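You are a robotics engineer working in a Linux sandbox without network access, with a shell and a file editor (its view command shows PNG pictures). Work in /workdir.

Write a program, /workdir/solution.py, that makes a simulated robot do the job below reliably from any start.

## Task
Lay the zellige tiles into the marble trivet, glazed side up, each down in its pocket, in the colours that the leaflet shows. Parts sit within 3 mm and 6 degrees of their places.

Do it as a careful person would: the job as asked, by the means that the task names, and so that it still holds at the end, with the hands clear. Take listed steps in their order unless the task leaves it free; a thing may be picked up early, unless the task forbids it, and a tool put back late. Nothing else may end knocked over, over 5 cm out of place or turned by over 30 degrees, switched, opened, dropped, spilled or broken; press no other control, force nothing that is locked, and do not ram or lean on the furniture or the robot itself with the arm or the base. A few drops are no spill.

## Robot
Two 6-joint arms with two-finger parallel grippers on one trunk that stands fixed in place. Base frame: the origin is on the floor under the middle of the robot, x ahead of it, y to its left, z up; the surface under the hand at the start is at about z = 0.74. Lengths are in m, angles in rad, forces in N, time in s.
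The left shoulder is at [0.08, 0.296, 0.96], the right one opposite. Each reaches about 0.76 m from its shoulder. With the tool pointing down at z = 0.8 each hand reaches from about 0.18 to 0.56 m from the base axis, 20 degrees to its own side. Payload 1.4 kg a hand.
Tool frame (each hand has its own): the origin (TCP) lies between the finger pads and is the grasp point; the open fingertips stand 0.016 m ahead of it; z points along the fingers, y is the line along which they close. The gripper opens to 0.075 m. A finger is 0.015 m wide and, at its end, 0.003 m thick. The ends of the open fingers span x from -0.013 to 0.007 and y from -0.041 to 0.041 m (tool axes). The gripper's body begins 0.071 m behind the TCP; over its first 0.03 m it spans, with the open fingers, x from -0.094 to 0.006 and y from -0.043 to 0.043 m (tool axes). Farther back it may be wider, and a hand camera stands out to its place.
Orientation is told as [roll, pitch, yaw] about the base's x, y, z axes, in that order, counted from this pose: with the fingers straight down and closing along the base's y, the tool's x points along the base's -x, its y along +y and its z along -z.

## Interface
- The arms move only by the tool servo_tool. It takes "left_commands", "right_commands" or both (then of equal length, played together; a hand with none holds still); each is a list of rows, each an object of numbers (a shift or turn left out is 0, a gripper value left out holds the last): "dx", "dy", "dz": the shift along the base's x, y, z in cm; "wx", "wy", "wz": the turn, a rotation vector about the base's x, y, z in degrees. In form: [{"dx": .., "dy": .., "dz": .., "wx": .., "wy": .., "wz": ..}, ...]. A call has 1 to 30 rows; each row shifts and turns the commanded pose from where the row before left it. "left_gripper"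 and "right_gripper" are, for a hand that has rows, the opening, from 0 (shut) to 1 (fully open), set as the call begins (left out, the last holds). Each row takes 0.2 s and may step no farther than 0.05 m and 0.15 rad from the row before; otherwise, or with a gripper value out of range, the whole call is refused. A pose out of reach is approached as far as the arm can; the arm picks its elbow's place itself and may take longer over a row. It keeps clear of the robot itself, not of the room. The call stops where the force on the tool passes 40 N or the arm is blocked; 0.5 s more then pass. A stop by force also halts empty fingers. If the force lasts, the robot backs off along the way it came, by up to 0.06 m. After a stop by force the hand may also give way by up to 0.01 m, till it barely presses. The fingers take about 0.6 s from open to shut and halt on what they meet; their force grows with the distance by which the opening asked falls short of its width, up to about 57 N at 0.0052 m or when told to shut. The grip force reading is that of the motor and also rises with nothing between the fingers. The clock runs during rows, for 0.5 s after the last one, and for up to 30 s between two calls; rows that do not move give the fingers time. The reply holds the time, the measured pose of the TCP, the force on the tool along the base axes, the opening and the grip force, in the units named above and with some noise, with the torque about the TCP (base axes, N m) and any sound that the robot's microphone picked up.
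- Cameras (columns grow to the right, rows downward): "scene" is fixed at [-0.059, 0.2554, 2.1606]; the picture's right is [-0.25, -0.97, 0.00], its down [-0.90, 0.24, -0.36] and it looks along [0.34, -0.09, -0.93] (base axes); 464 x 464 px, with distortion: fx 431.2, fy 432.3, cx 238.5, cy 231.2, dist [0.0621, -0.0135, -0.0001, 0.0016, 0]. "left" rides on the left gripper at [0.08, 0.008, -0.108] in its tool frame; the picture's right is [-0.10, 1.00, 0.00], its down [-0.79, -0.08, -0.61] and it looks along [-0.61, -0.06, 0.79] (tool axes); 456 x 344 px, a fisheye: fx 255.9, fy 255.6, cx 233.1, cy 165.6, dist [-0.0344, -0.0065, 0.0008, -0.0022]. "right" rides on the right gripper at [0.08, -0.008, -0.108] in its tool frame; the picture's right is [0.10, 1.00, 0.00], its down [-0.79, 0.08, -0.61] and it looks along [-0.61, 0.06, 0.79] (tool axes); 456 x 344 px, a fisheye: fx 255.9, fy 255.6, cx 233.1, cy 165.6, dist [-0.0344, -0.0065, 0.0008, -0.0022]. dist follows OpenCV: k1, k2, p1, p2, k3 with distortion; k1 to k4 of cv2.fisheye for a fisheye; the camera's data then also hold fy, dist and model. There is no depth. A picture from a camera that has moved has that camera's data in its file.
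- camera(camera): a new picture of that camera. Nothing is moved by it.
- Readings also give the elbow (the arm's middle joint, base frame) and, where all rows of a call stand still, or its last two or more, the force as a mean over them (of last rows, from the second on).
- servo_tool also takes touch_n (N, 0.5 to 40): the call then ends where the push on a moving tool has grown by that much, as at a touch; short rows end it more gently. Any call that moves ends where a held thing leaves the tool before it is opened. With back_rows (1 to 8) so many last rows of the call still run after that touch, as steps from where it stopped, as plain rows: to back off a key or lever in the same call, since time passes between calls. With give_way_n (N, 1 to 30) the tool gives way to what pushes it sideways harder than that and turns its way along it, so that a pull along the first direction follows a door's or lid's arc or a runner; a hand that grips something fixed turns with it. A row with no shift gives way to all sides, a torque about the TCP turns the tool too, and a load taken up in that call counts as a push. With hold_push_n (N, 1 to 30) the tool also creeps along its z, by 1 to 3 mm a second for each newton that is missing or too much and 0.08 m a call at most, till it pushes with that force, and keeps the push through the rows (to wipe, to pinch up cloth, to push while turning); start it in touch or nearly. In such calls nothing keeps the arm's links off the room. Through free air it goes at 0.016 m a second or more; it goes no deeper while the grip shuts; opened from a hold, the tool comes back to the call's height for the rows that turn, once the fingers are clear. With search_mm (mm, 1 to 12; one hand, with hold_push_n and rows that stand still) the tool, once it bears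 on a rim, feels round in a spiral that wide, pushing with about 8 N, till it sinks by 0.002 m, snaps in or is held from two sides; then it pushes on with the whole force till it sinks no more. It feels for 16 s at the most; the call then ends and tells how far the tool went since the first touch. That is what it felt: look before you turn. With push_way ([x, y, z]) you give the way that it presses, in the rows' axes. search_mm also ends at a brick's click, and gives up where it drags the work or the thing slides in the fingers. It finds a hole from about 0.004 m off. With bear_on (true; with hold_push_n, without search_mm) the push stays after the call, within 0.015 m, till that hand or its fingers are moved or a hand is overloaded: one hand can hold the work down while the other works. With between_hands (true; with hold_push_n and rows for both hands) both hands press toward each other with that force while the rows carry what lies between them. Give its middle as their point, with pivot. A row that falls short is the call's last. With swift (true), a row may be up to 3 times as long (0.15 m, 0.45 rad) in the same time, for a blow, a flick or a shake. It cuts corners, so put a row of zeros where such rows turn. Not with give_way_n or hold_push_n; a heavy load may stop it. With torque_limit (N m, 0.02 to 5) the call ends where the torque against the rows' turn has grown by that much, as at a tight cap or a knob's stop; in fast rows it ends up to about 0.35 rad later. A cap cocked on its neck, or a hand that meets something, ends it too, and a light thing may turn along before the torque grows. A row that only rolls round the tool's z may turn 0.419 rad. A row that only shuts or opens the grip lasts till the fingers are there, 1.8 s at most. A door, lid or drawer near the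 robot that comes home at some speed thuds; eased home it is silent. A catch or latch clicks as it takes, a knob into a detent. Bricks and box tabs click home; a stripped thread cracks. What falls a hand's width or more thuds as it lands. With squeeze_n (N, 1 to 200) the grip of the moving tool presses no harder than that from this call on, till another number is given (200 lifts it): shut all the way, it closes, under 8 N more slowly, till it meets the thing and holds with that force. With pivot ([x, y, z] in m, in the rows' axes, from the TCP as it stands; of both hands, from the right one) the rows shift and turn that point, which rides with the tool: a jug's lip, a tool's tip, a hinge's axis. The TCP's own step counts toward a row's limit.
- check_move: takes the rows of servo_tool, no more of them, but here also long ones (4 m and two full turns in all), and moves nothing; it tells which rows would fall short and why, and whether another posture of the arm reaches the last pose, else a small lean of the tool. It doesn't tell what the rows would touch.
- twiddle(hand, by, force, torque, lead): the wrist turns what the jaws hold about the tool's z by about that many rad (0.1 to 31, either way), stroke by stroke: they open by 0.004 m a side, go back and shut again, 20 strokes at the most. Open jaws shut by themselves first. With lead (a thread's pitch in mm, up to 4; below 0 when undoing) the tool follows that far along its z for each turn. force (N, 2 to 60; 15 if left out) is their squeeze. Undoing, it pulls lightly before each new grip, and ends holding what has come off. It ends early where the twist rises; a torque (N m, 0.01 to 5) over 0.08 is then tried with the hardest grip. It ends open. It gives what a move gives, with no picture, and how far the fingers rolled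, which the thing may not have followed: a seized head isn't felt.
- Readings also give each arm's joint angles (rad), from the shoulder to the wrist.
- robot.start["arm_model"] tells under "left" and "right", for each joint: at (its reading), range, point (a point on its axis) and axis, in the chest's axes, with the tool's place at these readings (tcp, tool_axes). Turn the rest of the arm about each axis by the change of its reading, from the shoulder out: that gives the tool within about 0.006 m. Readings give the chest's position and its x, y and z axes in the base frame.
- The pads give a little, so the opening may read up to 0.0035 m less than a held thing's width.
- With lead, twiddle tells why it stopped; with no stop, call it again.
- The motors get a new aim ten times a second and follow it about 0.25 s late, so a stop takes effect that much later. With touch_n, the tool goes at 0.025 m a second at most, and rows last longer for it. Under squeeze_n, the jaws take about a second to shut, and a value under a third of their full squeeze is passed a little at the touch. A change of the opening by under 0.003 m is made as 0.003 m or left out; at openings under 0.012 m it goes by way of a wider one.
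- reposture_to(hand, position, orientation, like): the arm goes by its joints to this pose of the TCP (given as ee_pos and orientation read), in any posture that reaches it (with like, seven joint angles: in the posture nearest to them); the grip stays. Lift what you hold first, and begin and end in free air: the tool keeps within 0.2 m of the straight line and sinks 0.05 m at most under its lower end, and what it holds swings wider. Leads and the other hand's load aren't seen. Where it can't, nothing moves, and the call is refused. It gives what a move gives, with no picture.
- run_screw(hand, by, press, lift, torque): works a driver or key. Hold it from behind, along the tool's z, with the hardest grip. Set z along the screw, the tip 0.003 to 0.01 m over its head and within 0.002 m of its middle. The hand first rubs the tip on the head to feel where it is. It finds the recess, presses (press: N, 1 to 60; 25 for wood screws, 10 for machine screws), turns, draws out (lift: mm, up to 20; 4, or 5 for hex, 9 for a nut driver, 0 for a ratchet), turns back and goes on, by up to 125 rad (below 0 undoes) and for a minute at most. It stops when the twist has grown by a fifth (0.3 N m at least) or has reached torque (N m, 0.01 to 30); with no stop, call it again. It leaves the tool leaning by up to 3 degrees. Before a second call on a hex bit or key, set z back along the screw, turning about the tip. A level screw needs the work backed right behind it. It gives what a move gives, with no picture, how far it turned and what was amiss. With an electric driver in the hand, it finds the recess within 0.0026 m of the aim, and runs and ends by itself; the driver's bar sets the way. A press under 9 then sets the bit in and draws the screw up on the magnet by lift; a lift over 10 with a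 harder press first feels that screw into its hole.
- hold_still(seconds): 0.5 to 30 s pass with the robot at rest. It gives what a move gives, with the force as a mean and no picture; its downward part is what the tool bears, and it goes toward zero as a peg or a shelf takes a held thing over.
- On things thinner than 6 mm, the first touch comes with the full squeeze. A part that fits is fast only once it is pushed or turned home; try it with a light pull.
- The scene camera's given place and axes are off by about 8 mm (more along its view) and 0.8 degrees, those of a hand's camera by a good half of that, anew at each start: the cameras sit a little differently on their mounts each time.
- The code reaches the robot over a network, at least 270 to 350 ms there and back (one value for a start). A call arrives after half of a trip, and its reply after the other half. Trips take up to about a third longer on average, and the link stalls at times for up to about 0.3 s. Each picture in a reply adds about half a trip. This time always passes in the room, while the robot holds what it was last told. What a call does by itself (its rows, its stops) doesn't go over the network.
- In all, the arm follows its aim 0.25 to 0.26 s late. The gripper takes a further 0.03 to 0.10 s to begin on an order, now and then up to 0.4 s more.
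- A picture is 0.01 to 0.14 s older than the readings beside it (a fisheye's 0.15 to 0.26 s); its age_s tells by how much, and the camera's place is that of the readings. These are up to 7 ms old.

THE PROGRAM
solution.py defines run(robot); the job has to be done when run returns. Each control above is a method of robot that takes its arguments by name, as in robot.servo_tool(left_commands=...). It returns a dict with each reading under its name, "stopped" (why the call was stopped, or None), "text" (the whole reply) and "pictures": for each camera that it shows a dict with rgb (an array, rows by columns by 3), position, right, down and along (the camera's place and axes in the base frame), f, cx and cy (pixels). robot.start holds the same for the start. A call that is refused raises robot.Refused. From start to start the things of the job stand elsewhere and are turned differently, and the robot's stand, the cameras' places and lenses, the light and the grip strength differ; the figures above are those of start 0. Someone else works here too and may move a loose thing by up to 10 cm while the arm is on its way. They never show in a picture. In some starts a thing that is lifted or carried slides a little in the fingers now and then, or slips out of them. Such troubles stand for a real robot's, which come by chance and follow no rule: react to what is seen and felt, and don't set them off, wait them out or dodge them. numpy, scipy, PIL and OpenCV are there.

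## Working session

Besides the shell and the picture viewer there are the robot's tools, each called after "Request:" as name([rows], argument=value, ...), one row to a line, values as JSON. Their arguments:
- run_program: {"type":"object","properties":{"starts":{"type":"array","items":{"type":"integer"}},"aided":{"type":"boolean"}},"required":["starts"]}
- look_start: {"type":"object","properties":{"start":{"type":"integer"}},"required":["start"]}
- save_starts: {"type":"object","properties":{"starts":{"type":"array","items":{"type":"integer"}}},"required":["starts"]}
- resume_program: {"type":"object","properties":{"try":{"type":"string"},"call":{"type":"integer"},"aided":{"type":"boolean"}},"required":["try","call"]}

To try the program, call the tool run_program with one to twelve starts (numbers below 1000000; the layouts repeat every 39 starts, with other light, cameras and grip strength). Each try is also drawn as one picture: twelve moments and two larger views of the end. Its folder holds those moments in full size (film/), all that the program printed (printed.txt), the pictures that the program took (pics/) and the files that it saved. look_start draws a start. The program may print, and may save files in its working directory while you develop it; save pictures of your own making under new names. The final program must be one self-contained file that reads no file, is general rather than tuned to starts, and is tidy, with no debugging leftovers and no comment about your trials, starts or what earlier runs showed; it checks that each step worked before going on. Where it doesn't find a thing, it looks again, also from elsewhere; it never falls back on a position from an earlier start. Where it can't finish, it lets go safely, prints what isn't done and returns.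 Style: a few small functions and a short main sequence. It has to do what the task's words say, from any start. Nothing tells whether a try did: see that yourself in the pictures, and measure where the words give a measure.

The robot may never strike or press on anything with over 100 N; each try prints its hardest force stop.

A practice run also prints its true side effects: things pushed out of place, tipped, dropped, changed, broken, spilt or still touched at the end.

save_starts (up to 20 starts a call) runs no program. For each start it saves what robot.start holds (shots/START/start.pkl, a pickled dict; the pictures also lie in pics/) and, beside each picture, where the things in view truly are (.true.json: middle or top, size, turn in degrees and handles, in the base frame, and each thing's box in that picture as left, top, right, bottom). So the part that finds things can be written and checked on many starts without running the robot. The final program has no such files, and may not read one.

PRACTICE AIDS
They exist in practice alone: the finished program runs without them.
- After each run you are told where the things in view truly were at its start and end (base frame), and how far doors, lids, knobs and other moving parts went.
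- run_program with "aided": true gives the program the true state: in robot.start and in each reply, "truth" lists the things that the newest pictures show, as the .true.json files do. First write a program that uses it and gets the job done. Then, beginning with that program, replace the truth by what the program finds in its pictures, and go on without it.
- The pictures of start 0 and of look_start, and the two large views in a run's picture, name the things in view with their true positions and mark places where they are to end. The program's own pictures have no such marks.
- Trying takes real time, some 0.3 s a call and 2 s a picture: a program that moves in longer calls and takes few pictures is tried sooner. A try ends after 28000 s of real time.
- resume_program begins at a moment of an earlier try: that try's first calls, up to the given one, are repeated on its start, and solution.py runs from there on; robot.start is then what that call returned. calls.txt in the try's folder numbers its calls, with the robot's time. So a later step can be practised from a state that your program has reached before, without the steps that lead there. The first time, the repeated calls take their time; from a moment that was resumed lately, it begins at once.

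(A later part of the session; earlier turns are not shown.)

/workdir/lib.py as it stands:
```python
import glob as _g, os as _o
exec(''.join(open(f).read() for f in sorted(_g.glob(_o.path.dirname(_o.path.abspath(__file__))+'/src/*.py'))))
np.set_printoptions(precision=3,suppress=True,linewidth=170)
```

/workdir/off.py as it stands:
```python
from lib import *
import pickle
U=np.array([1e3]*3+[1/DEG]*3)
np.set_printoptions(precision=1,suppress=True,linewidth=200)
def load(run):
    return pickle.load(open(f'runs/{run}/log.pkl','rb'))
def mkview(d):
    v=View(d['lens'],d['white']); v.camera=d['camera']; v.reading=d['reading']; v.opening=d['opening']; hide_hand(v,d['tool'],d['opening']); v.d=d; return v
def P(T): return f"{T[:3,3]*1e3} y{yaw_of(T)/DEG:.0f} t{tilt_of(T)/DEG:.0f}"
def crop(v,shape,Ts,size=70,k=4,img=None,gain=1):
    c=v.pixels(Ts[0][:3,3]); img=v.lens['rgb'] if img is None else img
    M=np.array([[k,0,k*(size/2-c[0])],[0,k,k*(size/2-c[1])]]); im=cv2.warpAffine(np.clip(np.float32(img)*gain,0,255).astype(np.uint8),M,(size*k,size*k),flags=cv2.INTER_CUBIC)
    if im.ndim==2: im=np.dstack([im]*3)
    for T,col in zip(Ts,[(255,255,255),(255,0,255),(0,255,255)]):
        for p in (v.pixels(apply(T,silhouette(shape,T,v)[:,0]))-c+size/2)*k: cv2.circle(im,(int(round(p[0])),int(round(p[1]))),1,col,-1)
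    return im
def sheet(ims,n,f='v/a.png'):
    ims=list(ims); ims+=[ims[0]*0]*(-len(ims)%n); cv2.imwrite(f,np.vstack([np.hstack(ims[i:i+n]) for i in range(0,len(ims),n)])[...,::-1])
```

Request:
run_program(starts=[0,1,6,11,14,21,24,28,30,31,37,38], aided=true)

```text
start 0: the program ran to its end; ended at 8 s after 4 calls; force stops 0; side effects: none; picture: runs/015_start0/film.png
truly, at the start (base frame, m): marble trivet middle [0.51, 0.13, 0.75], turned -78.0 degrees; large star tile middle [0.465, 0.511, 0.756], turned 96.0 degrees; petal tile middle [0.373, 0.588, 0.756], turned -47.0 degrees; diamond tile middle [0.412, 0.413, 0.756], turned -95.0 degrees; petal tile middle [0.533, 0.6, 0.756], turned -90.0 degrees; diamond tile middle [0.533, -0.24, 0.756], turned -87.0 degrees; petal tile middle [0.296, 0.409, 0.748], turned 50.0 degrees; diamond tile middle [0.465, -0.14, 0.756], turned -87.0 degrees; petal tile middle [0.533, 0.4, 0.756], turned -93.0 degrees; diamond tile middle [0.465, 0.6, 0.756], turned -87.0 degrees; petal tile middle [0.465, -0.24, 0.756], turned -93.0 degrees; diamond tile middle [0.465, -0.34, 0.756], turned -90.0 degrees; petal tile middle [0.533, -0.14, 0.756], turned -90.0 degrees; diamond tile middle [0.465, 0.4, 0.756], turned -90.0 degrees; petal tile middle [0.301, -0.182, 0.748], turned -171.0 degrees; diamond tile middle [0.533, 0.5, 0.756], turned -87.0 degrees
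truly, at the end (base frame, m): marble trivet middle [0.51, 0.13, 0.75], turned -78.0 degrees; large star tile middle [0.465, 0.511, 0.756], turned 96.0 degrees; petal tile middle [0.373, 0.588, 0.756], turned -47.0 degrees; diamond tile middle [0.412, 0.413, 0.756], turned -95.0 degrees; petal tile middle [0.533, 0.6, 0.756], turned -90.0 degrees; diamond tile middle [0.533, -0.24, 0.756], turned -87.0 degrees; petal tile middle [0.296, 0.409, 0.748], turned 50.0 degrees; diamond tile middle [0.465, -0.14, 0.756], turned -87.0 degrees; petal tile middle [0.533, 0.4, 0.756], turned -93.0 degrees; diamond tile middle [0.465, 0.6, 0.756], turned -87.0 degrees; petal tile middle [0.465, -0.24, 0.756], turned -93.0 degrees; diamond tile middle [0.465, -0.34, 0.756], turned -90.0 degrees; petal tile middle [0.533, -0.14, 0.756], turned -90.0 degrees; diamond tile middle [0.465, 0.4, 0.756], turned -90.0 degrees; petal tile middle [0.301, -0.182, 0.748], turned -171.0 degrees; diamond tile middle [0.533, 0.5, 0.756], turned -87.0 degrees
    ~~~~~~~~^^
  File "solution.py", line 1024, in _look
    truth=reply.get('truth'), t=reply['time'], tag=STATE['tag'], tile=STATE.get('tile'), force=self.reply[self.name + '_contact_force'], torque=self.reply[self.name + '_torque']))
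                                ~~~~~^^^^^^^^
KeyError: 'time'

start 1: the program ran to its end; ended at 9 s after 4 calls; force stops 0; side effects: none; picture: runs/015_start1/film.png
truly, at the start (base frame, m): marble trivet middle [0.56, 0.08, 0.75], turned -78.0 degrees; large star tile middle [0.515, 0.45, 0.756], turned -93.0 degrees; petal tile middle [0.404, 0.51, 0.754], turned -57.0 degrees; diamond tile middle [0.313, 0.426, 0.748], turned -68.0 degrees; petal tile middle [0.583, 0.55, 0.756], turned -90.0 degrees; diamond tile middle [0.583, -0.29, 0.756], turned -87.0 degrees; petal tile middle [0.503, 0.348, 0.756], turned -61.0 degrees; diamond tile middle [0.515, -0.19, 0.756], turned -87.0 degrees; petal tile middle [0.583, 0.35, 0.756], turned -93.0 degrees; diamond tile middle [0.515, 0.55, 0.756], turned -87.0 degrees; petal tile middle [0.515, -0.29, 0.756], turned -93.0 degrees; diamond tile middle [0.515, -0.39, 0.756], turned -90.0 degrees; petal tile middle [0.583, -0.19, 0.756], turned -90.0 degrees; diamond tile middle [0.329, 0.332, 0.748], turned -94.0 degrees; petal tile middle [0.447, -0.242, 0.756], turned -90.0 degrees; diamond tile middle [0.583, 0.45, 0.756], turned -87.0 degrees
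truly, at the end (base frame, m): marble trivet middle [0.56, 0.08, 0.75], turned -78.0 degrees; large star tile middle [0.515, 0.45, 0.756], turned -93.0 degrees; petal tile middle [0.404, 0.51, 0.754], turned -57.0 degrees; diamond tile middle [0.313, 0.426, 0.748], turned -68.0 degrees; petal tile middle [0.583, 0.55, 0.756], turned -90.0 degrees; diamond tile middle [0.583, -0.29, 0.756], turned -87.0 degrees; petal tile middle [0.503, 0.348, 0.756], turned -61.0 degrees; diamond tile middle [0.515, -0.19, 0.756], turned -87.0 degrees; petal tile middle [0.583, 0.35, 0.756], turned -93.0 degrees; diamond tile middle [0.515, 0.55, 0.756], turned -87.0 degrees; petal tile middle [0.515, -0.29, 0.756], turned -93.0 degrees; diamond tile middle [0.515, -0.39, 0.756], turned -90.0 degrees; diamond tile middle [0.329, 0.332, 0.748], turned -94.0 degrees; petal tile middle [0.447, -0.242, 0.756], turned -90.0 degrees; diamond tile middle [0.583, 0.45, 0.756], turned -87.0 degrees; petal tile middle [0.583, -0.39, 0.756], turned -93.0 degrees
    ~~~~~~~~^^
  File "solution.py", line 1024, in _look
    truth=reply.get('truth'), t=reply['time'], tag=STATE['tag'], tile=STATE.get('tile'), force=self.reply[self.name + '_contact_force'], torque=self.reply[self.name + '_torque']))
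                                ~~~~~^^^^^^^^
KeyError: 'time'

start 6: the program ran to its end; ended at 8 s after 4 calls; force stops 0; side effects: none; picture: runs/015_start6/film.png
truly, at the start (base frame, m): marble trivet middle [0.476, 0.11, 0.75], turned -166.0 degrees; large star tile middle [0.515, 0.5, 0.756], turned -93.0 degrees; petal tile middle [0.405, 0.561, 0.755], turned 11.0 degrees; diamond tile middle [0.28, 0.412, 0.748], turned 82.0 degrees; petal tile middle [0.583, 0.6, 0.756], turned -90.0 degrees; diamond tile middle [0.583, -0.24, 0.756], turned -87.0 degrees; petal tile middle [0.44, 0.41, 0.756], turned -135.0 degrees; diamond tile middle [0.515, -0.14, 0.756], turned -87.0 degrees; petal tile middle [0.583, 0.4, 0.756], turned -93.0 degrees; diamond tile middle [0.515, 0.6, 0.756], turned -87.0 degrees; petal tile middle [0.528, -0.266, 0.756], turned 87.0 degrees; diamond tile middle [0.515, -0.34, 0.756], turned -90.0 degrees; petal tile middle [0.583, -0.14, 0.756], turned -90.0 degrees; diamond tile middle [0.515, 0.4, 0.756], turned -90.0 degrees; petal tile middle [0.396, -0.195, 0.753], turned 1.0 degrees; diamond tile middle [0.583, 0.5, 0.756], turned -87.0 degrees
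truly, at the end (base frame, m): marble trivet middle [0.476, 0.11, 0.75], turned -166.0 degrees; large star tile middle [0.515, 0.5, 0.756], turned -93.0 degrees; petal tile middle [0.405, 0.561, 0.755], turned 11.0 degrees; diamond tile middle [0.28, 0.412, 0.748], turned 82.0 degrees; petal tile middle [0.583, 0.6, 0.756], turned -90.0 degrees; diamond tile middle [0.583, -0.24, 0.756], turned -87.0 degrees; petal tile middle [0.44, 0.41, 0.756], turned -135.0 degrees; petal tile middle [0.583, 0.4, 0.756], turned -93.0 degrees; diamond tile middle [0.515, 0.6, 0.756], turned -87.0 degrees; petal tile middle [0.528, -0.266, 0.756], turned 87.0 degrees; diamond tile middle [0.515, -0.34, 0.756], turned -90.0 degrees; petal tile middle [0.583, -0.14, 0.756], turned -90.0 degrees; diamond tile middle [0.515, 0.4, 0.756], turned -90.0 degrees; petal tile middle [0.396, -0.195, 0.753], turned 1.0 degrees; diamond tile middle [0.583, 0.5, 0.756], turned -87.0 degrees; petal tile middle [0.583, -0.34, 0.756], turned -93.0 degrees
    ~~~~~~~~^^
  File "solution.py", line 1024, in _look
    truth=reply.get('truth'), t=reply['time'], tag=STATE['tag'], tile=STATE.get('tile'), force=self.reply[self.name + '_contact_force'], torque=self.reply[self.name + '_torque']))
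                                ~~~~~^^^^^^^^
KeyError: 'time'

start 11: the program ran to its end; ended at 9 s after 4 calls; force stops 0; side effects: none; picture: runs/015_start11/film.png
truly, at the start (base frame, m): marble trivet middle [0.51, 0.03, 0.75], turned -78.0 degrees; large star tile middle [0.465, 0.4, 0.756], turned -93.0 degrees; petal tile middle [0.363, 0.492, 0.756], turned -180.0 degrees; diamond tile middle [0.348, 0.386, 0.752], turned -131.0 degrees; petal tile middle [0.533, 0.5, 0.756], turned -90.0 degrees; diamond tile middle [0.533, -0.34, 0.756], turned -87.0 degrees; petal tile middle [0.299, 0.306, 0.748], turned -152.0 degrees; diamond tile middle [0.465, -0.24, 0.756], turned -87.0 degrees; petal tile middle [0.533, 0.3, 0.756], turned -93.0 degrees; diamond tile middle [0.439, 0.493, 0.756], turned 75.0 degrees; petal tile middle [0.457, -0.32, 0.756], turned -59.0 degrees; diamond tile middle [0.468, -0.472, 0.756], turned 131.0 degrees; petal tile middle [0.533, -0.24, 0.756], turned -90.0 degrees; diamond tile middle [0.446, 0.282, 0.756], turned 25.0 degrees; petal tile middle [0.317, -0.248, 0.748], turned -51.0 degrees; diamond tile middle [0.533, 0.4, 0.756], turned -87.0 degrees
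truly, at the end (base frame, m): marble trivet middle [0.51, 0.03, 0.75], turned -78.0 degrees; large star tile middle [0.465, 0.4, 0.756], turned -93.0 degrees; petal tile middle [0.363, 0.492, 0.756], turned -180.0 degrees; diamond tile middle [0.348, 0.386, 0.752], turned -131.0 degrees; petal tile middle [0.533, 0.5, 0.756], turned -90.0 degrees; diamond tile middle [0.533, -0.34, 0.756], turned -87.0 degrees; petal tile middle [0.299, 0.306, 0.748], turned -152.0 degrees; diamond tile middle [0.465, -0.24, 0.756], turned -87.0 degrees; petal tile middle [0.533, 0.3, 0.756], turned -93.0 degrees; diamond tile middle [0.439, 0.493, 0.756], turned 75.0 degrees; petal tile middle [0.457, -0.32, 0.756], turned -59.0 degrees; diamond tile middle [0.468, -0.472, 0.756], turned 131.0 degrees; petal tile middle [0.533, -0.24, 0.756], turned -90.0 degrees; diamond tile middle [0.446, 0.282, 0.756], turned 25.0 degrees; petal tile middle [0.317, -0.248, 0.748], turned -51.0 degrees; diamond tile middle [0.533, 0.4, 0.756], turned -87.0 degrees
    ~~~~~~~~^^
  File "solution.py", line 1024, in _look
    truth=reply.get('truth'), t=reply['time'], tag=STATE['tag'], tile=STATE.get('tile'), force=self.reply[self.name + '_contact_force'], torque=self.reply[self.name + '_torque']))
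                                ~~~~~^^^^^^^^
KeyError: 'time'

start 14: the program ran to its end; ended at 9 s after 4 calls; force stops 0; side effects: none; picture: runs/015_start14/film.png
truly, at the start (base frame, m): marble trivet middle [0.51, 0.03, 0.75], turned -78.0 degrees; large star tile middle [0.309, 0.409, 0.748], turned 4.0 degrees; petal tile middle [0.397, 0.5, 0.756], turned -93.0 degrees; diamond tile middle [0.467, 0.377, 0.756], turned -86.0 degrees; petal tile middle [0.533, 0.5, 0.756], turned -90.0 degrees; diamond tile middle [0.533, -0.34, 0.756], turned -87.0 degrees; petal tile middle [0.284, 0.283, 0.748], turned 10.0 degrees; diamond tile middle [0.465, -0.24, 0.756], turned -87.0 degrees; petal tile middle [0.533, 0.3, 0.756], turned -93.0 degrees; diamond tile middle [0.465, 0.5, 0.756], turned -87.0 degrees; petal tile middle [0.465, -0.34, 0.756], turned -93.0 degrees; diamond tile middle [0.465, -0.44, 0.756], turned -90.0 degrees; petal tile middle [0.533, -0.24, 0.756], turned -90.0 degrees; diamond tile middle [0.465, 0.3, 0.756], turned -90.0 degrees; petal tile middle [0.36, -0.309, 0.755], turned -56.0 degrees; diamond tile middle [0.52, 0.393, 0.756], turned 79.0 degrees
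truly, at the end (base frame, m): marble trivet middle [0.51, 0.03, 0.75], turned -78.0 degrees; large star tile middle [0.309, 0.409, 0.748], turned 4.0 degrees; petal tile middle [0.397, 0.5, 0.756], turned -93.0 degrees; diamond tile middle [0.467, 0.377, 0.756], turned -86.0 degrees; petal tile middle [0.533, 0.5, 0.756], turned -90.0 degrees; diamond tile middle [0.533, -0.34, 0.756], turned -87.0 degrees; petal tile middle [0.284, 0.283, 0.748], turned 10.0 degrees; diamond tile middle [0.465, -0.24, 0.756], turned -87.0 degrees; petal tile middle [0.533, 0.3, 0.756], turned -93.0 degrees; diamond tile middle [0.465, 0.5, 0.756], turned -87.0 degrees; petal tile middle [0.465, -0.34, 0.756], turned -93.0 degrees; diamond tile middle [0.465, -0.44, 0.756], turned -90.0 degrees; petal tile middle [0.533, -0.24, 0.756], turned -90.0 degrees; diamond tile middle [0.465, 0.3, 0.756], turned -90.0 degrees; petal tile middle [0.36, -0.309, 0.755], turned -56.0 degrees; diamond tile middle [0.52, 0.393, 0.756], turned 79.0 degrees
    ~~~~~~~~^^
  File "solution.py", line 1024, in _look
    truth=reply.get('truth'), t=reply['time'], tag=STATE['tag'], tile=STATE.get('tile'), force=self.reply[self.name + '_contact_force'], torque=self.reply[self.name + '_torque']))
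                                ~~~~~^^^^^^^^
KeyError: 'time'

start 21: the program ran to its end; ended at 8 s after 4 calls; force stops 0; side effects: none; picture: runs/015_start21/film.png
truly, at the start (base frame, m): marble trivet middle [0.601, 0.114, 0.75], turned -5.0 degrees; large star tile middle [0.291, 0.472, 0.748], turned -28.0 degrees; petal tile middle [0.579, 0.489, 0.756], turned -77.0 degrees; diamond tile middle [0.433, 0.503, 0.756], turned -93.0 degrees; petal tile middle [0.438, 0.605, 0.756], turned -33.0 degrees; diamond tile middle [0.577, -0.227, 0.756], turned 43.0 degrees; petal tile middle [0.402, 0.412, 0.754], turned 11.0 degrees; diamond tile middle [0.515, -0.14, 0.756], turned -87.0 degrees; petal tile middle [0.583, 0.4, 0.756], turned -93.0 degrees; diamond tile middle [0.543, 0.576, 0.756], turned -75.0 degrees; petal tile middle [0.515, -0.24, 0.756], turned -93.0 degrees; diamond tile middle [0.515, -0.34, 0.756], turned -90.0 degrees; petal tile middle [0.583, -0.14, 0.756], turned -90.0 degrees; diamond tile middle [0.519, 0.473, 0.756], turned -83.0 degrees; petal tile middle [0.357, -0.144, 0.748], turned -45.0 degrees; diamond tile middle [0.518, 0.338, 0.754], turned 140.0 degrees
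truly, at the end (base frame, m): marble trivet middle [0.601, 0.114, 0.75], turned -5.0 degrees; large star tile middle [0.291, 0.472, 0.748], turned -28.0 degrees; petal tile middle [0.579, 0.489, 0.756], turned -77.0 degrees; diamond tile middle [0.433, 0.503, 0.756], turned -93.0 degrees; petal tile middle [0.438, 0.605, 0.756], turned -33.0 degrees; diamond tile middle [0.577, -0.227, 0.756], turned 43.0 degrees; petal tile middle [0.402, 0.412, 0.754], turned 11.0 degrees; petal tile middle [0.583, 0.4, 0.756], turned -93.0 degrees; diamond tile middle [0.543, 0.576, 0.756], turned -75.0 degrees; petal tile middle [0.515, -0.24, 0.756], turned -93.0 degrees; diamond tile middle [0.515, -0.34, 0.756], turned -90.0 degrees; diamond tile middle [0.519, 0.473, 0.756], turned -83.0 degrees; petal tile middle [0.357, -0.144, 0.748], turned -45.0 degrees; diamond tile middle [0.518, 0.338, 0.754], turned 140.0 degrees; petal tile middle [0.583, -0.34, 0.756], turned -93.0 degrees; diamond tile middle [0.407, -0.275, 0.753], turned 118.0 degrees
    ~~~~~~~~^^
  File "solution.py", line 1024, in _look
    truth=reply.get('truth'), t=reply['time'], tag=STATE['tag'], tile=STATE.get('tile'), force=self.reply[self.name + '_contact_force'], torque=self.reply[self.name + '_torque']))
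                                ~~~~~^^^^^^^^
KeyError: 'time'

start 24: the program ran to its end; ended at 9 s after 4 calls; force stops 0; side effects: none; picture: runs/015_start24/film.png
truly, at the start (base frame, m): marble trivet middle [0.559, 0.035, 0.75], turned 178.0 degrees; large star tile middle [0.265, 0.29, 0.748], turned -42.0 degrees; petal tile middle [0.397, 0.5, 0.756], turned -93.0 degrees; diamond tile middle [0.302, 0.386, 0.748], turned -64.0 degrees; petal tile middle [0.533, 0.5, 0.756], turned -90.0 degrees; diamond tile middle [0.527, -0.268, 0.756], turned -176.0 degrees; petal tile middle [0.415, 0.392, 0.756], turned 89.0 degrees; diamond tile middle [0.465, -0.24, 0.756], turned -87.0 degrees; petal tile middle [0.533, 0.3, 0.756], turned -93.0 degrees; diamond tile middle [0.454, 0.504, 0.756], turned 84.0 degrees; petal tile middle [0.465, -0.34, 0.756], turned -93.0 degrees; diamond tile middle [0.528, -0.332, 0.756], turned 140.0 degrees; petal tile middle [0.397, -0.225, 0.756], turned -28.0 degrees; diamond tile middle [0.43, 0.294, 0.756], turned -165.0 degrees; petal tile middle [0.303, -0.311, 0.748], turned -13.0 degrees; diamond tile middle [0.519, 0.397, 0.756], turned -39.0 degrees
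truly, at the end (base frame, m): marble trivet middle [0.559, 0.035, 0.75], turned 178.0 degrees; large star tile middle [0.265, 0.29, 0.748], turned -42.0 degrees; petal tile middle [0.397, 0.5, 0.756], turned -93.0 degrees; diamond tile middle [0.302, 0.386, 0.748], turned -64.0 degrees; petal tile middle [0.533, 0.5, 0.756], turned -90.0 degrees; diamond tile middle [0.527, -0.268, 0.756], turned -176.0 degrees; petal tile middle [0.415, 0.392, 0.756], turned 89.0 degrees; diamond tile middle [0.465, -0.24, 0.756], turned -87.0 degrees; petal tile middle [0.533, 0.3, 0.756], turned -93.0 degrees; diamond tile middle [0.454, 0.504, 0.756], turned 84.0 degrees; petal tile middle [0.465, -0.34, 0.756], turned -93.0 degrees; diamond tile middle [0.528, -0.332, 0.756], turned 140.0 degrees; petal tile middle [0.397, -0.225, 0.756], turned -28.0 degrees; diamond tile middle [0.43, 0.294, 0.756], turned -165.0 degrees; petal tile middle [0.303, -0.311, 0.748], turned -13.0 degrees; diamond tile middle [0.519, 0.397, 0.756], turned -39.0 degrees
    ~~~~~~~~^^
  File "solution.py", line 1024, in _look
    truth=reply.get('truth'), t=reply['time'], tag=STATE['tag'], tile=STATE.get('tile'), force=self.reply[self.name + '_contact_force'], torque=self.reply[self.name + '_torque']))
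                                ~~~~~^^^^^^^^
KeyError: 'time'

start 28: the program ran to its end; ended at 8 s after 4 calls; force stops 0; side effects: none; picture: runs/015_start28/film.png
truly, at the start (base frame, m): marble trivet middle [0.478, -0.075, 0.75], turned 4.0 degrees; large star tile middle [0.465, 0.3, 0.756], turned -93.0 degrees; petal tile middle [0.36, 0.364, 0.754], turned -90.0 degrees; diamond tile middle [0.3, 0.249, 0.748], turned -97.0 degrees; petal tile middle [0.533, 0.4, 0.756], turned -90.0 degrees; diamond tile middle [0.533, -0.44, 0.756], turned -87.0 degrees; petal tile middle [0.397, 0.2, 0.756], turned -87.0 degrees; diamond tile middle [0.48, -0.335, 0.756], turned 105.0 degrees; petal tile middle [0.533, 0.2, 0.756], turned -93.0 degrees; diamond tile middle [0.441, 0.395, 0.756], turned -177.0 degrees; petal tile middle [0.465, -0.44, 0.756], turned -93.0 degrees; diamond tile middle [0.456, -0.57, 0.756], turned 107.0 degrees; petal tile middle [0.533, -0.34, 0.756], turned -90.0 degrees; diamond tile middle [0.465, 0.2, 0.756], turned -90.0 degrees; petal tile middle [0.299, -0.375, 0.748], turned -3.0 degrees; diamond tile middle [0.486, 0.11, 0.748], turned -176.0 degrees
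truly, at the end (base frame, m): marble trivet middle [0.478, -0.075, 0.75], turned 4.0 degrees; large star tile middle [0.465, 0.3, 0.756], turned -93.0 degrees; petal tile middle [0.36, 0.364, 0.754], turned -90.0 degrees; diamond tile middle [0.3, 0.249, 0.748], turned -97.0 degrees; petal tile middle [0.533, 0.4, 0.756], turned -90.0 degrees; diamond tile middle [0.533, -0.44, 0.756], turned -87.0 degrees; petal tile middle [0.397, 0.2, 0.756], turned -87.0 degrees; diamond tile middle [0.48, -0.335, 0.756], turned 105.0 degrees; petal tile middle [0.533, 0.2, 0.756], turned -93.0 degrees; diamond tile middle [0.441, 0.395, 0.756], turned -177.0 degrees; petal tile middle [0.465, -0.44, 0.756], turned -93.0 degrees; diamond tile middle [0.456, -0.57, 0.756], turned 107.0 degrees; petal tile middle [0.533, -0.34, 0.756], turned -90.0 degrees; diamond tile middle [0.465, 0.2, 0.756], turned -90.0 degrees; petal tile middle [0.299, -0.375, 0.748], turned -3.0 degrees; diamond tile middle [0.486, 0.11, 0.748], turned -176.0 degrees
    ~~~~~~~~^^
  File "solution.py", line 1024, in _look
    truth=reply.get('truth'), t=reply['time'], tag=STATE['tag'], tile=STATE.get('tile'), force=self.reply[self.name + '_contact_force'], torque=self.reply[self.name + '_torque']))
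                                ~~~~~^^^^^^^^
KeyError: 'time'

start 30: the program ran to its end; ended at 8 s after 4 calls; force stops 0; side effects: none; picture: runs/015_start30/film.png
truly, at the start (base frame, m): marble trivet middle [0.49, -0.098, 0.75], turned -9.0 degrees; large star tile middle [0.3, 0.224, 0.748], turned -170.0 degrees; petal tile middle [0.404, 0.42, 0.754], turned -3.0 degrees; diamond tile middle [0.336, 0.308, 0.748], turned 122.0 degrees; petal tile middle [0.583, 0.4, 0.756], turned -90.0 degrees; diamond tile middle [0.573, -0.435, 0.756], turned 5.0 degrees; petal tile middle [0.447, 0.2, 0.756], turned -87.0 degrees; diamond tile middle [0.503, -0.361, 0.756], turned 1.0 degrees; petal tile middle [0.524, 0.129, 0.753], turned 36.0 degrees; diamond tile middle [0.5, 0.409, 0.756], turned -57.0 degrees; petal tile middle [0.507, -0.452, 0.756], turned -90.0 degrees; diamond tile middle [0.515, -0.54, 0.756], turned -90.0 degrees; petal tile middle [0.583, -0.34, 0.756], turned -90.0 degrees; diamond tile middle [0.525, 0.21, 0.756], turned 60.0 degrees; petal tile middle [0.343, -0.379, 0.748], turned -171.0 degrees; diamond tile middle [0.566, 0.313, 0.756], turned -20.0 degrees
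truly, at the end (base frame, m): marble trivet middle [0.49, -0.098, 0.75], turned -9.0 degrees; large star tile middle [0.3, 0.224, 0.748], turned -170.0 degrees; petal tile middle [0.404, 0.42, 0.754], turned -3.0 degrees; diamond tile middle [0.336, 0.308, 0.748], turned 122.0 degrees; petal tile middle [0.583, 0.4, 0.756], turned -90.0 degrees; diamond tile middle [0.573, -0.435, 0.756], turned 5.0 degrees; petal tile middle [0.447, 0.2, 0.756], turned -87.0 degrees; diamond tile middle [0.503, -0.361, 0.756], turned 1.0 degrees; petal tile middle [0.524, 0.129, 0.753], turned 36.0 degrees; diamond tile middle [0.5, 0.409, 0.756], turned -57.0 degrees; petal tile middle [0.507, -0.452, 0.756], turned -90.0 degrees; diamond tile middle [0.515, -0.54, 0.756], turned -90.0 degrees; petal tile middle [0.583, -0.34, 0.756], turned -90.0 degrees; diamond tile middle [0.525, 0.21, 0.756], turned 60.0 degrees; petal tile middle [0.343, -0.379, 0.748], turned -171.0 degrees; diamond tile middle [0.566, 0.313, 0.756], turned -20.0 degrees
    ~~~~~~~~^^
  File "solution.py", line 1024, in _look
    truth=reply.get('truth'), t=reply['time'], tag=STATE['tag'], tile=STATE.get('tile'), force=self.reply[self.name + '_contact_force'], torque=self.reply[self.name + '_torque']))
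                                ~~~~~^^^^^^^^
KeyError: 'time'

start 31: the program ran to its end; ended at 9 s after 4 calls; force stops 0; side effects: none; picture: runs/015_start31/film.png
truly, at the start (base frame, m): marble trivet middle [0.51, -0.07, 0.75], turned -78.0 degrees; large star tile middle [0.318, 0.202, 0.748], turned -6.0 degrees; petal tile middle [0.381, 0.391, 0.756], turned -101.0 degrees; diamond tile middle [0.358, 0.303, 0.754], turned 88.0 degrees; petal tile middle [0.533, 0.4, 0.756], turned -90.0 degrees; diamond tile middle [0.533, -0.44, 0.756], turned -87.0 degrees; petal tile middle [0.428, 0.278, 0.756], turned 140.0 degrees; diamond tile middle [0.465, -0.34, 0.756], turned -87.0 degrees; petal tile middle [0.533, 0.2, 0.756], turned -93.0 degrees; diamond tile middle [0.465, 0.4, 0.756], turned -87.0 degrees; petal tile middle [0.465, -0.44, 0.756], turned -93.0 degrees; diamond tile middle [0.466, -0.573, 0.756], turned -71.0 degrees; petal tile middle [0.533, -0.34, 0.756], turned -90.0 degrees; diamond tile middle [0.406, 0.186, 0.756], turned -20.0 degrees; petal tile middle [0.383, -0.425, 0.756], turned 180.0 degrees; diamond tile middle [0.533, 0.3, 0.756], turned -87.0 degrees
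truly, at the end (base frame, m): marble trivet middle [0.51, -0.07, 0.75], turned -78.0 degrees; large star tile middle [0.318, 0.202, 0.748], turned -6.0 degrees; petal tile middle [0.381, 0.391, 0.756], turned -101.0 degrees; diamond tile middle [0.358, 0.303, 0.754], turned 88.0 degrees; petal tile middle [0.533, 0.4, 0.756], turned -90.0 degrees; diamond tile middle [0.533, -0.44, 0.756], turned -87.0 degrees; petal tile middle [0.428, 0.278, 0.756], turned 140.0 degrees; diamond tile middle [0.465, -0.34, 0.756], turned -87.0 degrees; petal tile middle [0.533, 0.2, 0.756], turned -93.0 degrees; diamond tile middle [0.465, 0.4, 0.756], turned -87.0 degrees; petal tile middle [0.465, -0.44, 0.756], turned -93.0 degrees; diamond tile middle [0.466, -0.573, 0.756], turned -71.0 degrees; petal tile middle [0.533, -0.34, 0.756], turned -90.0 degrees; diamond tile middle [0.406, 0.186, 0.756], turned -20.0 degrees; petal tile middle [0.383, -0.425, 0.756], turned 180.0 degrees; diamond tile middle [0.533, 0.3, 0.756], turned -87.0 degrees
    ~~~~~~~~^^
  File "solution.py", line 1024, in _look
    truth=reply.get('truth'), t=reply['time'], tag=STATE['tag'], tile=STATE.get('tile'), force=self.reply[self.name + '_contact_force'], torque=self.reply[self.name + '_torque']))
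                                ~~~~~^^^^^^^^
KeyError: 'time'

start 37: the program ran to its end; ended at 9 s after 4 calls; force stops 0; side effects: none; picture: runs/015_start37/film.png
truly, at the start (base frame, m): marble trivet middle [0.51, 0.03, 0.75], turned -78.0 degrees; large star tile middle [0.465, 0.4, 0.756], turned -93.0 degrees; petal tile middle [0.376, 0.496, 0.756], turned 15.0 degrees; diamond tile middle [0.346, 0.281, 0.754], turned -83.0 degrees; petal tile middle [0.533, 0.5, 0.756], turned -90.0 degrees; diamond tile middle [0.533, -0.34, 0.756], turned -87.0 degrees; petal tile middle [0.265, 0.319, 0.748], turned -85.0 degrees; diamond tile middle [0.465, -0.24, 0.756], turned -87.0 degrees; petal tile middle [0.533, 0.3, 0.756], turned -93.0 degrees; diamond tile middle [0.465, 0.5, 0.756], turned -87.0 degrees; petal tile middle [0.465, -0.34, 0.756], turned -93.0 degrees; diamond tile middle [0.465, -0.44, 0.756], turned -90.0 degrees; petal tile middle [0.533, -0.24, 0.756], turned -90.0 degrees; diamond tile middle [0.457, 0.309, 0.756], turned 84.0 degrees; petal tile middle [0.304, -0.243, 0.748], turned -169.0 degrees; diamond tile middle [0.533, 0.4, 0.756], turned -87.0 degrees
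truly, at the end (base frame, m): marble trivet middle [0.51, 0.03, 0.75], turned -78.0 degrees; large star tile middle [0.465, 0.4, 0.756], turned -93.0 degrees; petal tile middle [0.376, 0.496, 0.756], turned 15.0 degrees; diamond tile middle [0.346, 0.281, 0.754], turned -83.0 degrees; petal tile middle [0.533, 0.5, 0.756], turned -90.0 degrees; diamond tile middle [0.533, -0.34, 0.756], turned -87.0 degrees; petal tile middle [0.265, 0.319, 0.748], turned -85.0 degrees; diamond tile middle [0.465, -0.24, 0.756], turned -87.0 degrees; petal tile middle [0.533, 0.3, 0.756], turned -93.0 degrees; diamond tile middle [0.465, 0.5, 0.756], turned -87.0 degrees; petal tile middle [0.465, -0.34, 0.756], turned -93.0 degrees; diamond tile middle [0.465, -0.44, 0.756], turned -90.0 degrees; petal tile middle [0.533, -0.24, 0.756], turned -90.0 degrees; diamond tile middle [0.457, 0.309, 0.756], turned 84.0 degrees; petal tile middle [0.304, -0.243, 0.748], turned -169.0 degrees; diamond tile middle [0.533, 0.4, 0.756], turned -87.0 degrees
    ~~~~~~~~^^
  File "solution.py", line 1024, in _look
    truth=reply.get('truth'), t=reply['time'], tag=STATE['tag'], tile=STATE.get('tile'), force=self.reply[self.name + '_contact_force'], torque=self.reply[self.name + '_torque']))
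                                ~~~~~^^^^^^^^
KeyError: 'time'

start 38: the program ran to its end; ended at 9 s after 4 calls; force stops 0; side effects: none; picture: runs/015_start38/film.png
truly, at the start (base frame, m): marble trivet middle [0.51, 0.13, 0.75], turned -78.0 degrees; large star tile middle [0.222, 0.452, 0.748], turned -102.0 degrees; petal tile middle [0.354, 0.575, 0.754], turned 167.0 degrees; diamond tile middle [0.439, 0.516, 0.756], turned 147.0 degrees; petal tile middle [0.533, 0.6, 0.756], turned -90.0 degrees; diamond tile middle [0.533, -0.24, 0.756], turned -87.0 degrees; petal tile middle [0.353, 0.405, 0.754], turned -46.0 degrees; diamond tile middle [0.465, -0.14, 0.756], turned -87.0 degrees; petal tile middle [0.516, 0.407, 0.756], turned 80.0 degrees; diamond tile middle [0.474, 0.608, 0.756], turned 91.0 degrees; petal tile middle [0.465, -0.24, 0.756], turned -93.0 degrees; diamond tile middle [0.465, -0.34, 0.756], turned -90.0 degrees; petal tile middle [0.533, -0.14, 0.756], turned -90.0 degrees; diamond tile middle [0.434, 0.394, 0.756], turned -22.0 degrees; petal tile middle [0.291, -0.168, 0.748], turned -70.0 degrees; diamond tile middle [0.533, 0.5, 0.756], turned -87.0 degrees
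truly, at the end (base frame, m): marble trivet middle [0.51, 0.13, 0.75], turned -78.0 degrees; large star tile middle [0.222, 0.452, 0.748], turned -102.0 degrees; petal tile middle [0.354, 0.575, 0.754], turned 167.0 degrees; diamond tile middle [0.439, 0.516, 0.756], turned 147.0 degrees; petal tile middle [0.533, 0.6, 0.756], turned -90.0 degrees; diamond tile middle [0.533, -0.24, 0.756], turned -87.0 degrees; petal tile middle [0.353, 0.405, 0.754], turned -46.0 degrees; diamond tile middle [0.465, -0.14, 0.756], turned -87.0 degrees; petal tile middle [0.516, 0.407, 0.756], turned 80.0 degrees; diamond tile middle [0.474, 0.608, 0.756], turned 91.0 degrees; petal tile middle [0.465, -0.24, 0.756], turned -93.0 degrees; diamond tile middle [0.465, -0.34, 0.756], turned -90.0 degrees; petal tile middle [0.533, -0.14, 0.756], turned -90.0 degrees; diamond tile middle [0.434, 0.394, 0.756], turned -22.0 degrees; petal tile middle [0.291, -0.168, 0.748], turned -70.0 degrees; diamond tile middle [0.533, 0.5, 0.756], turned -87.0 degrees
    ~~~~~~~~^^
  File "solution.py", line 1024, in _look
    truth=reply.get('truth'), t=reply['time'], tag=STATE['tag'], tile=STATE.get('tile'), force=self.reply[self.name + '_contact_force'], torque=self.reply[self.name + '_torque']))
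                                ~~~~~^^^^^^^^
KeyError: 'time'
```

```bash
cd /workdir && sed -i "s/t=reply\['time'\]/t=self.reply['time']/" collect.py && cat src/*.py collect.py > solution.py
```

```text
(no output)
```

Request:
run_program(starts=[28], aided=true)

```text
start 28: the program ran to its end; ended at 368 s after 124 calls; force stops 0; side effects: none; picture: runs/016_start28/film.png
truly, at the start (base frame, m): marble trivet middle [0.478, -0.075, 0.75], turned 4.0 degrees; large star tile middle [0.465, 0.3, 0.756], turned -93.0 degrees; petal tile middle [0.36, 0.364, 0.754], turned -90.0 degrees; diamond tile middle [0.3, 0.249, 0.748], turned -97.0 degrees; petal tile middle [0.533, 0.4, 0.756], turned -90.0 degrees; diamond tile middle [0.533, -0.44, 0.756], turned -87.0 degrees; petal tile middle [0.397, 0.2, 0.756], turned -87.0 degrees; diamond tile middle [0.48, -0.335, 0.756], turned 105.0 degrees; petal tile middle [0.533, 0.2, 0.756], turned -93.0 degrees; diamond tile middle [0.441, 0.395, 0.756], turned -177.0 degrees; petal tile middle [0.465, -0.44, 0.756], turned -93.0 degrees; diamond tile middle [0.456, -0.57, 0.756], turned 107.0 degrees; petal tile middle [0.533, -0.34, 0.756], turned -90.0 degrees; diamond tile middle [0.465, 0.2, 0.756], turned -90.0 degrees; petal tile middle [0.299, -0.375, 0.748], turned -3.0 degrees; diamond tile middle [0.486, 0.11, 0.748], turned -176.0 degrees
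truly, at the end (base frame, m): marble trivet middle [0.478, -0.075, 0.75], turned 4.0 degrees; large star tile middle [0.465, 0.3, 0.756], turned -93.0 degrees; petal tile middle [0.36, 0.364, 0.754], turned -90.0 degrees; diamond tile middle [0.3, 0.249, 0.748], turned -97.0 degrees; petal tile middle [0.533, 0.4, 0.756], turned -90.0 degrees; diamond tile middle [0.533, -0.44, 0.756], turned -87.0 degrees; petal tile middle [0.397, 0.2, 0.756], turned -87.0 degrees; diamond tile middle [0.48, -0.335, 0.756], turned 105.0 degrees; petal tile middle [0.533, 0.2, 0.756], turned -93.0 degrees; diamond tile middle [0.441, 0.395, 0.756], turned -177.0 degrees; petal tile middle [0.465, -0.44, 0.756], turned -93.0 degrees; diamond tile middle [0.456, -0.57, 0.756], turned 107.0 degrees; petal tile middle [0.533, -0.34, 0.756], turned -90.0 degrees; diamond tile middle [0.465, 0.2, 0.756], turned -90.0 degrees; petal tile middle [0.299, -0.375, 0.748], turned -3.0 degrees; diamond tile middle [0.486, 0.11, 0.748], turned -176.0 degrees
```

```bash
cd /workdir && python3 - <<'E'
from off import *
_,V=load('016_start28')
for i,d in enumerate(V): print(i,d['tag'],d['side'],len(d['truth'] or []),end=' | ')
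print([t['name'] for t in V[14]['truth']])
E
ls -la runs/016_start28/log.pkl
```

```text
0 cal 1 16 | 1 cal 1 16 | 2 cal 1 16 | 3 cal 1 16 | 4 cal 1 16 | 5 cal 1 16 | 6 cal 1 16 | 7 cal -1 16 | 8 cal -1 16 | 9 cal -1 16 | 10 cal -1 16 | 11 cal -1 16 | 12 cal -1 16 | 13 survey 1 16 | 14 survey 1 16 | 15 survey 1 16 | 16 survey 1 16 | 17 survey 1 16 | 18 survey 1 16 | 19 survey -1 16 | 20 survey -1 16 | 21 survey -1 16 | 22 survey -1 16 | 23 survey -1 16 | 24 survey -1 16 | 25 close -1 16 | 26 close -1 16 | 27 close -1 16 | 28 close 1 16 | 29 close 1 16 | 30 close 1 16 | 31 close 1 16 | 32 close 1 16 | 33 close 1 16 | 34 wide -1 16 | 35 wide -1 16 | 36 wide -1 16 | 37 wide -1 16 | 38 wide -1 16 | 39 wide 1 16 | 40 wide 1 16 | 41 wide 1 16 | 42 wide 1 16 | 43 wide 1 16 | ['marble trivet', 'large star tile', 'petal tile', 'diamond tile', 'petal tile', 'diamond tile', 'petal tile', 'diamond tile', 'petal tile', 'diamond tile', 'petal tile', 'diamond tile', 'petal tile', 'diamond tile', 'petal tile', 'diamond tile']
-rw-r--r-- 1 agent agent 10079849 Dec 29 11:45 runs/016_start28/log.pkl
```

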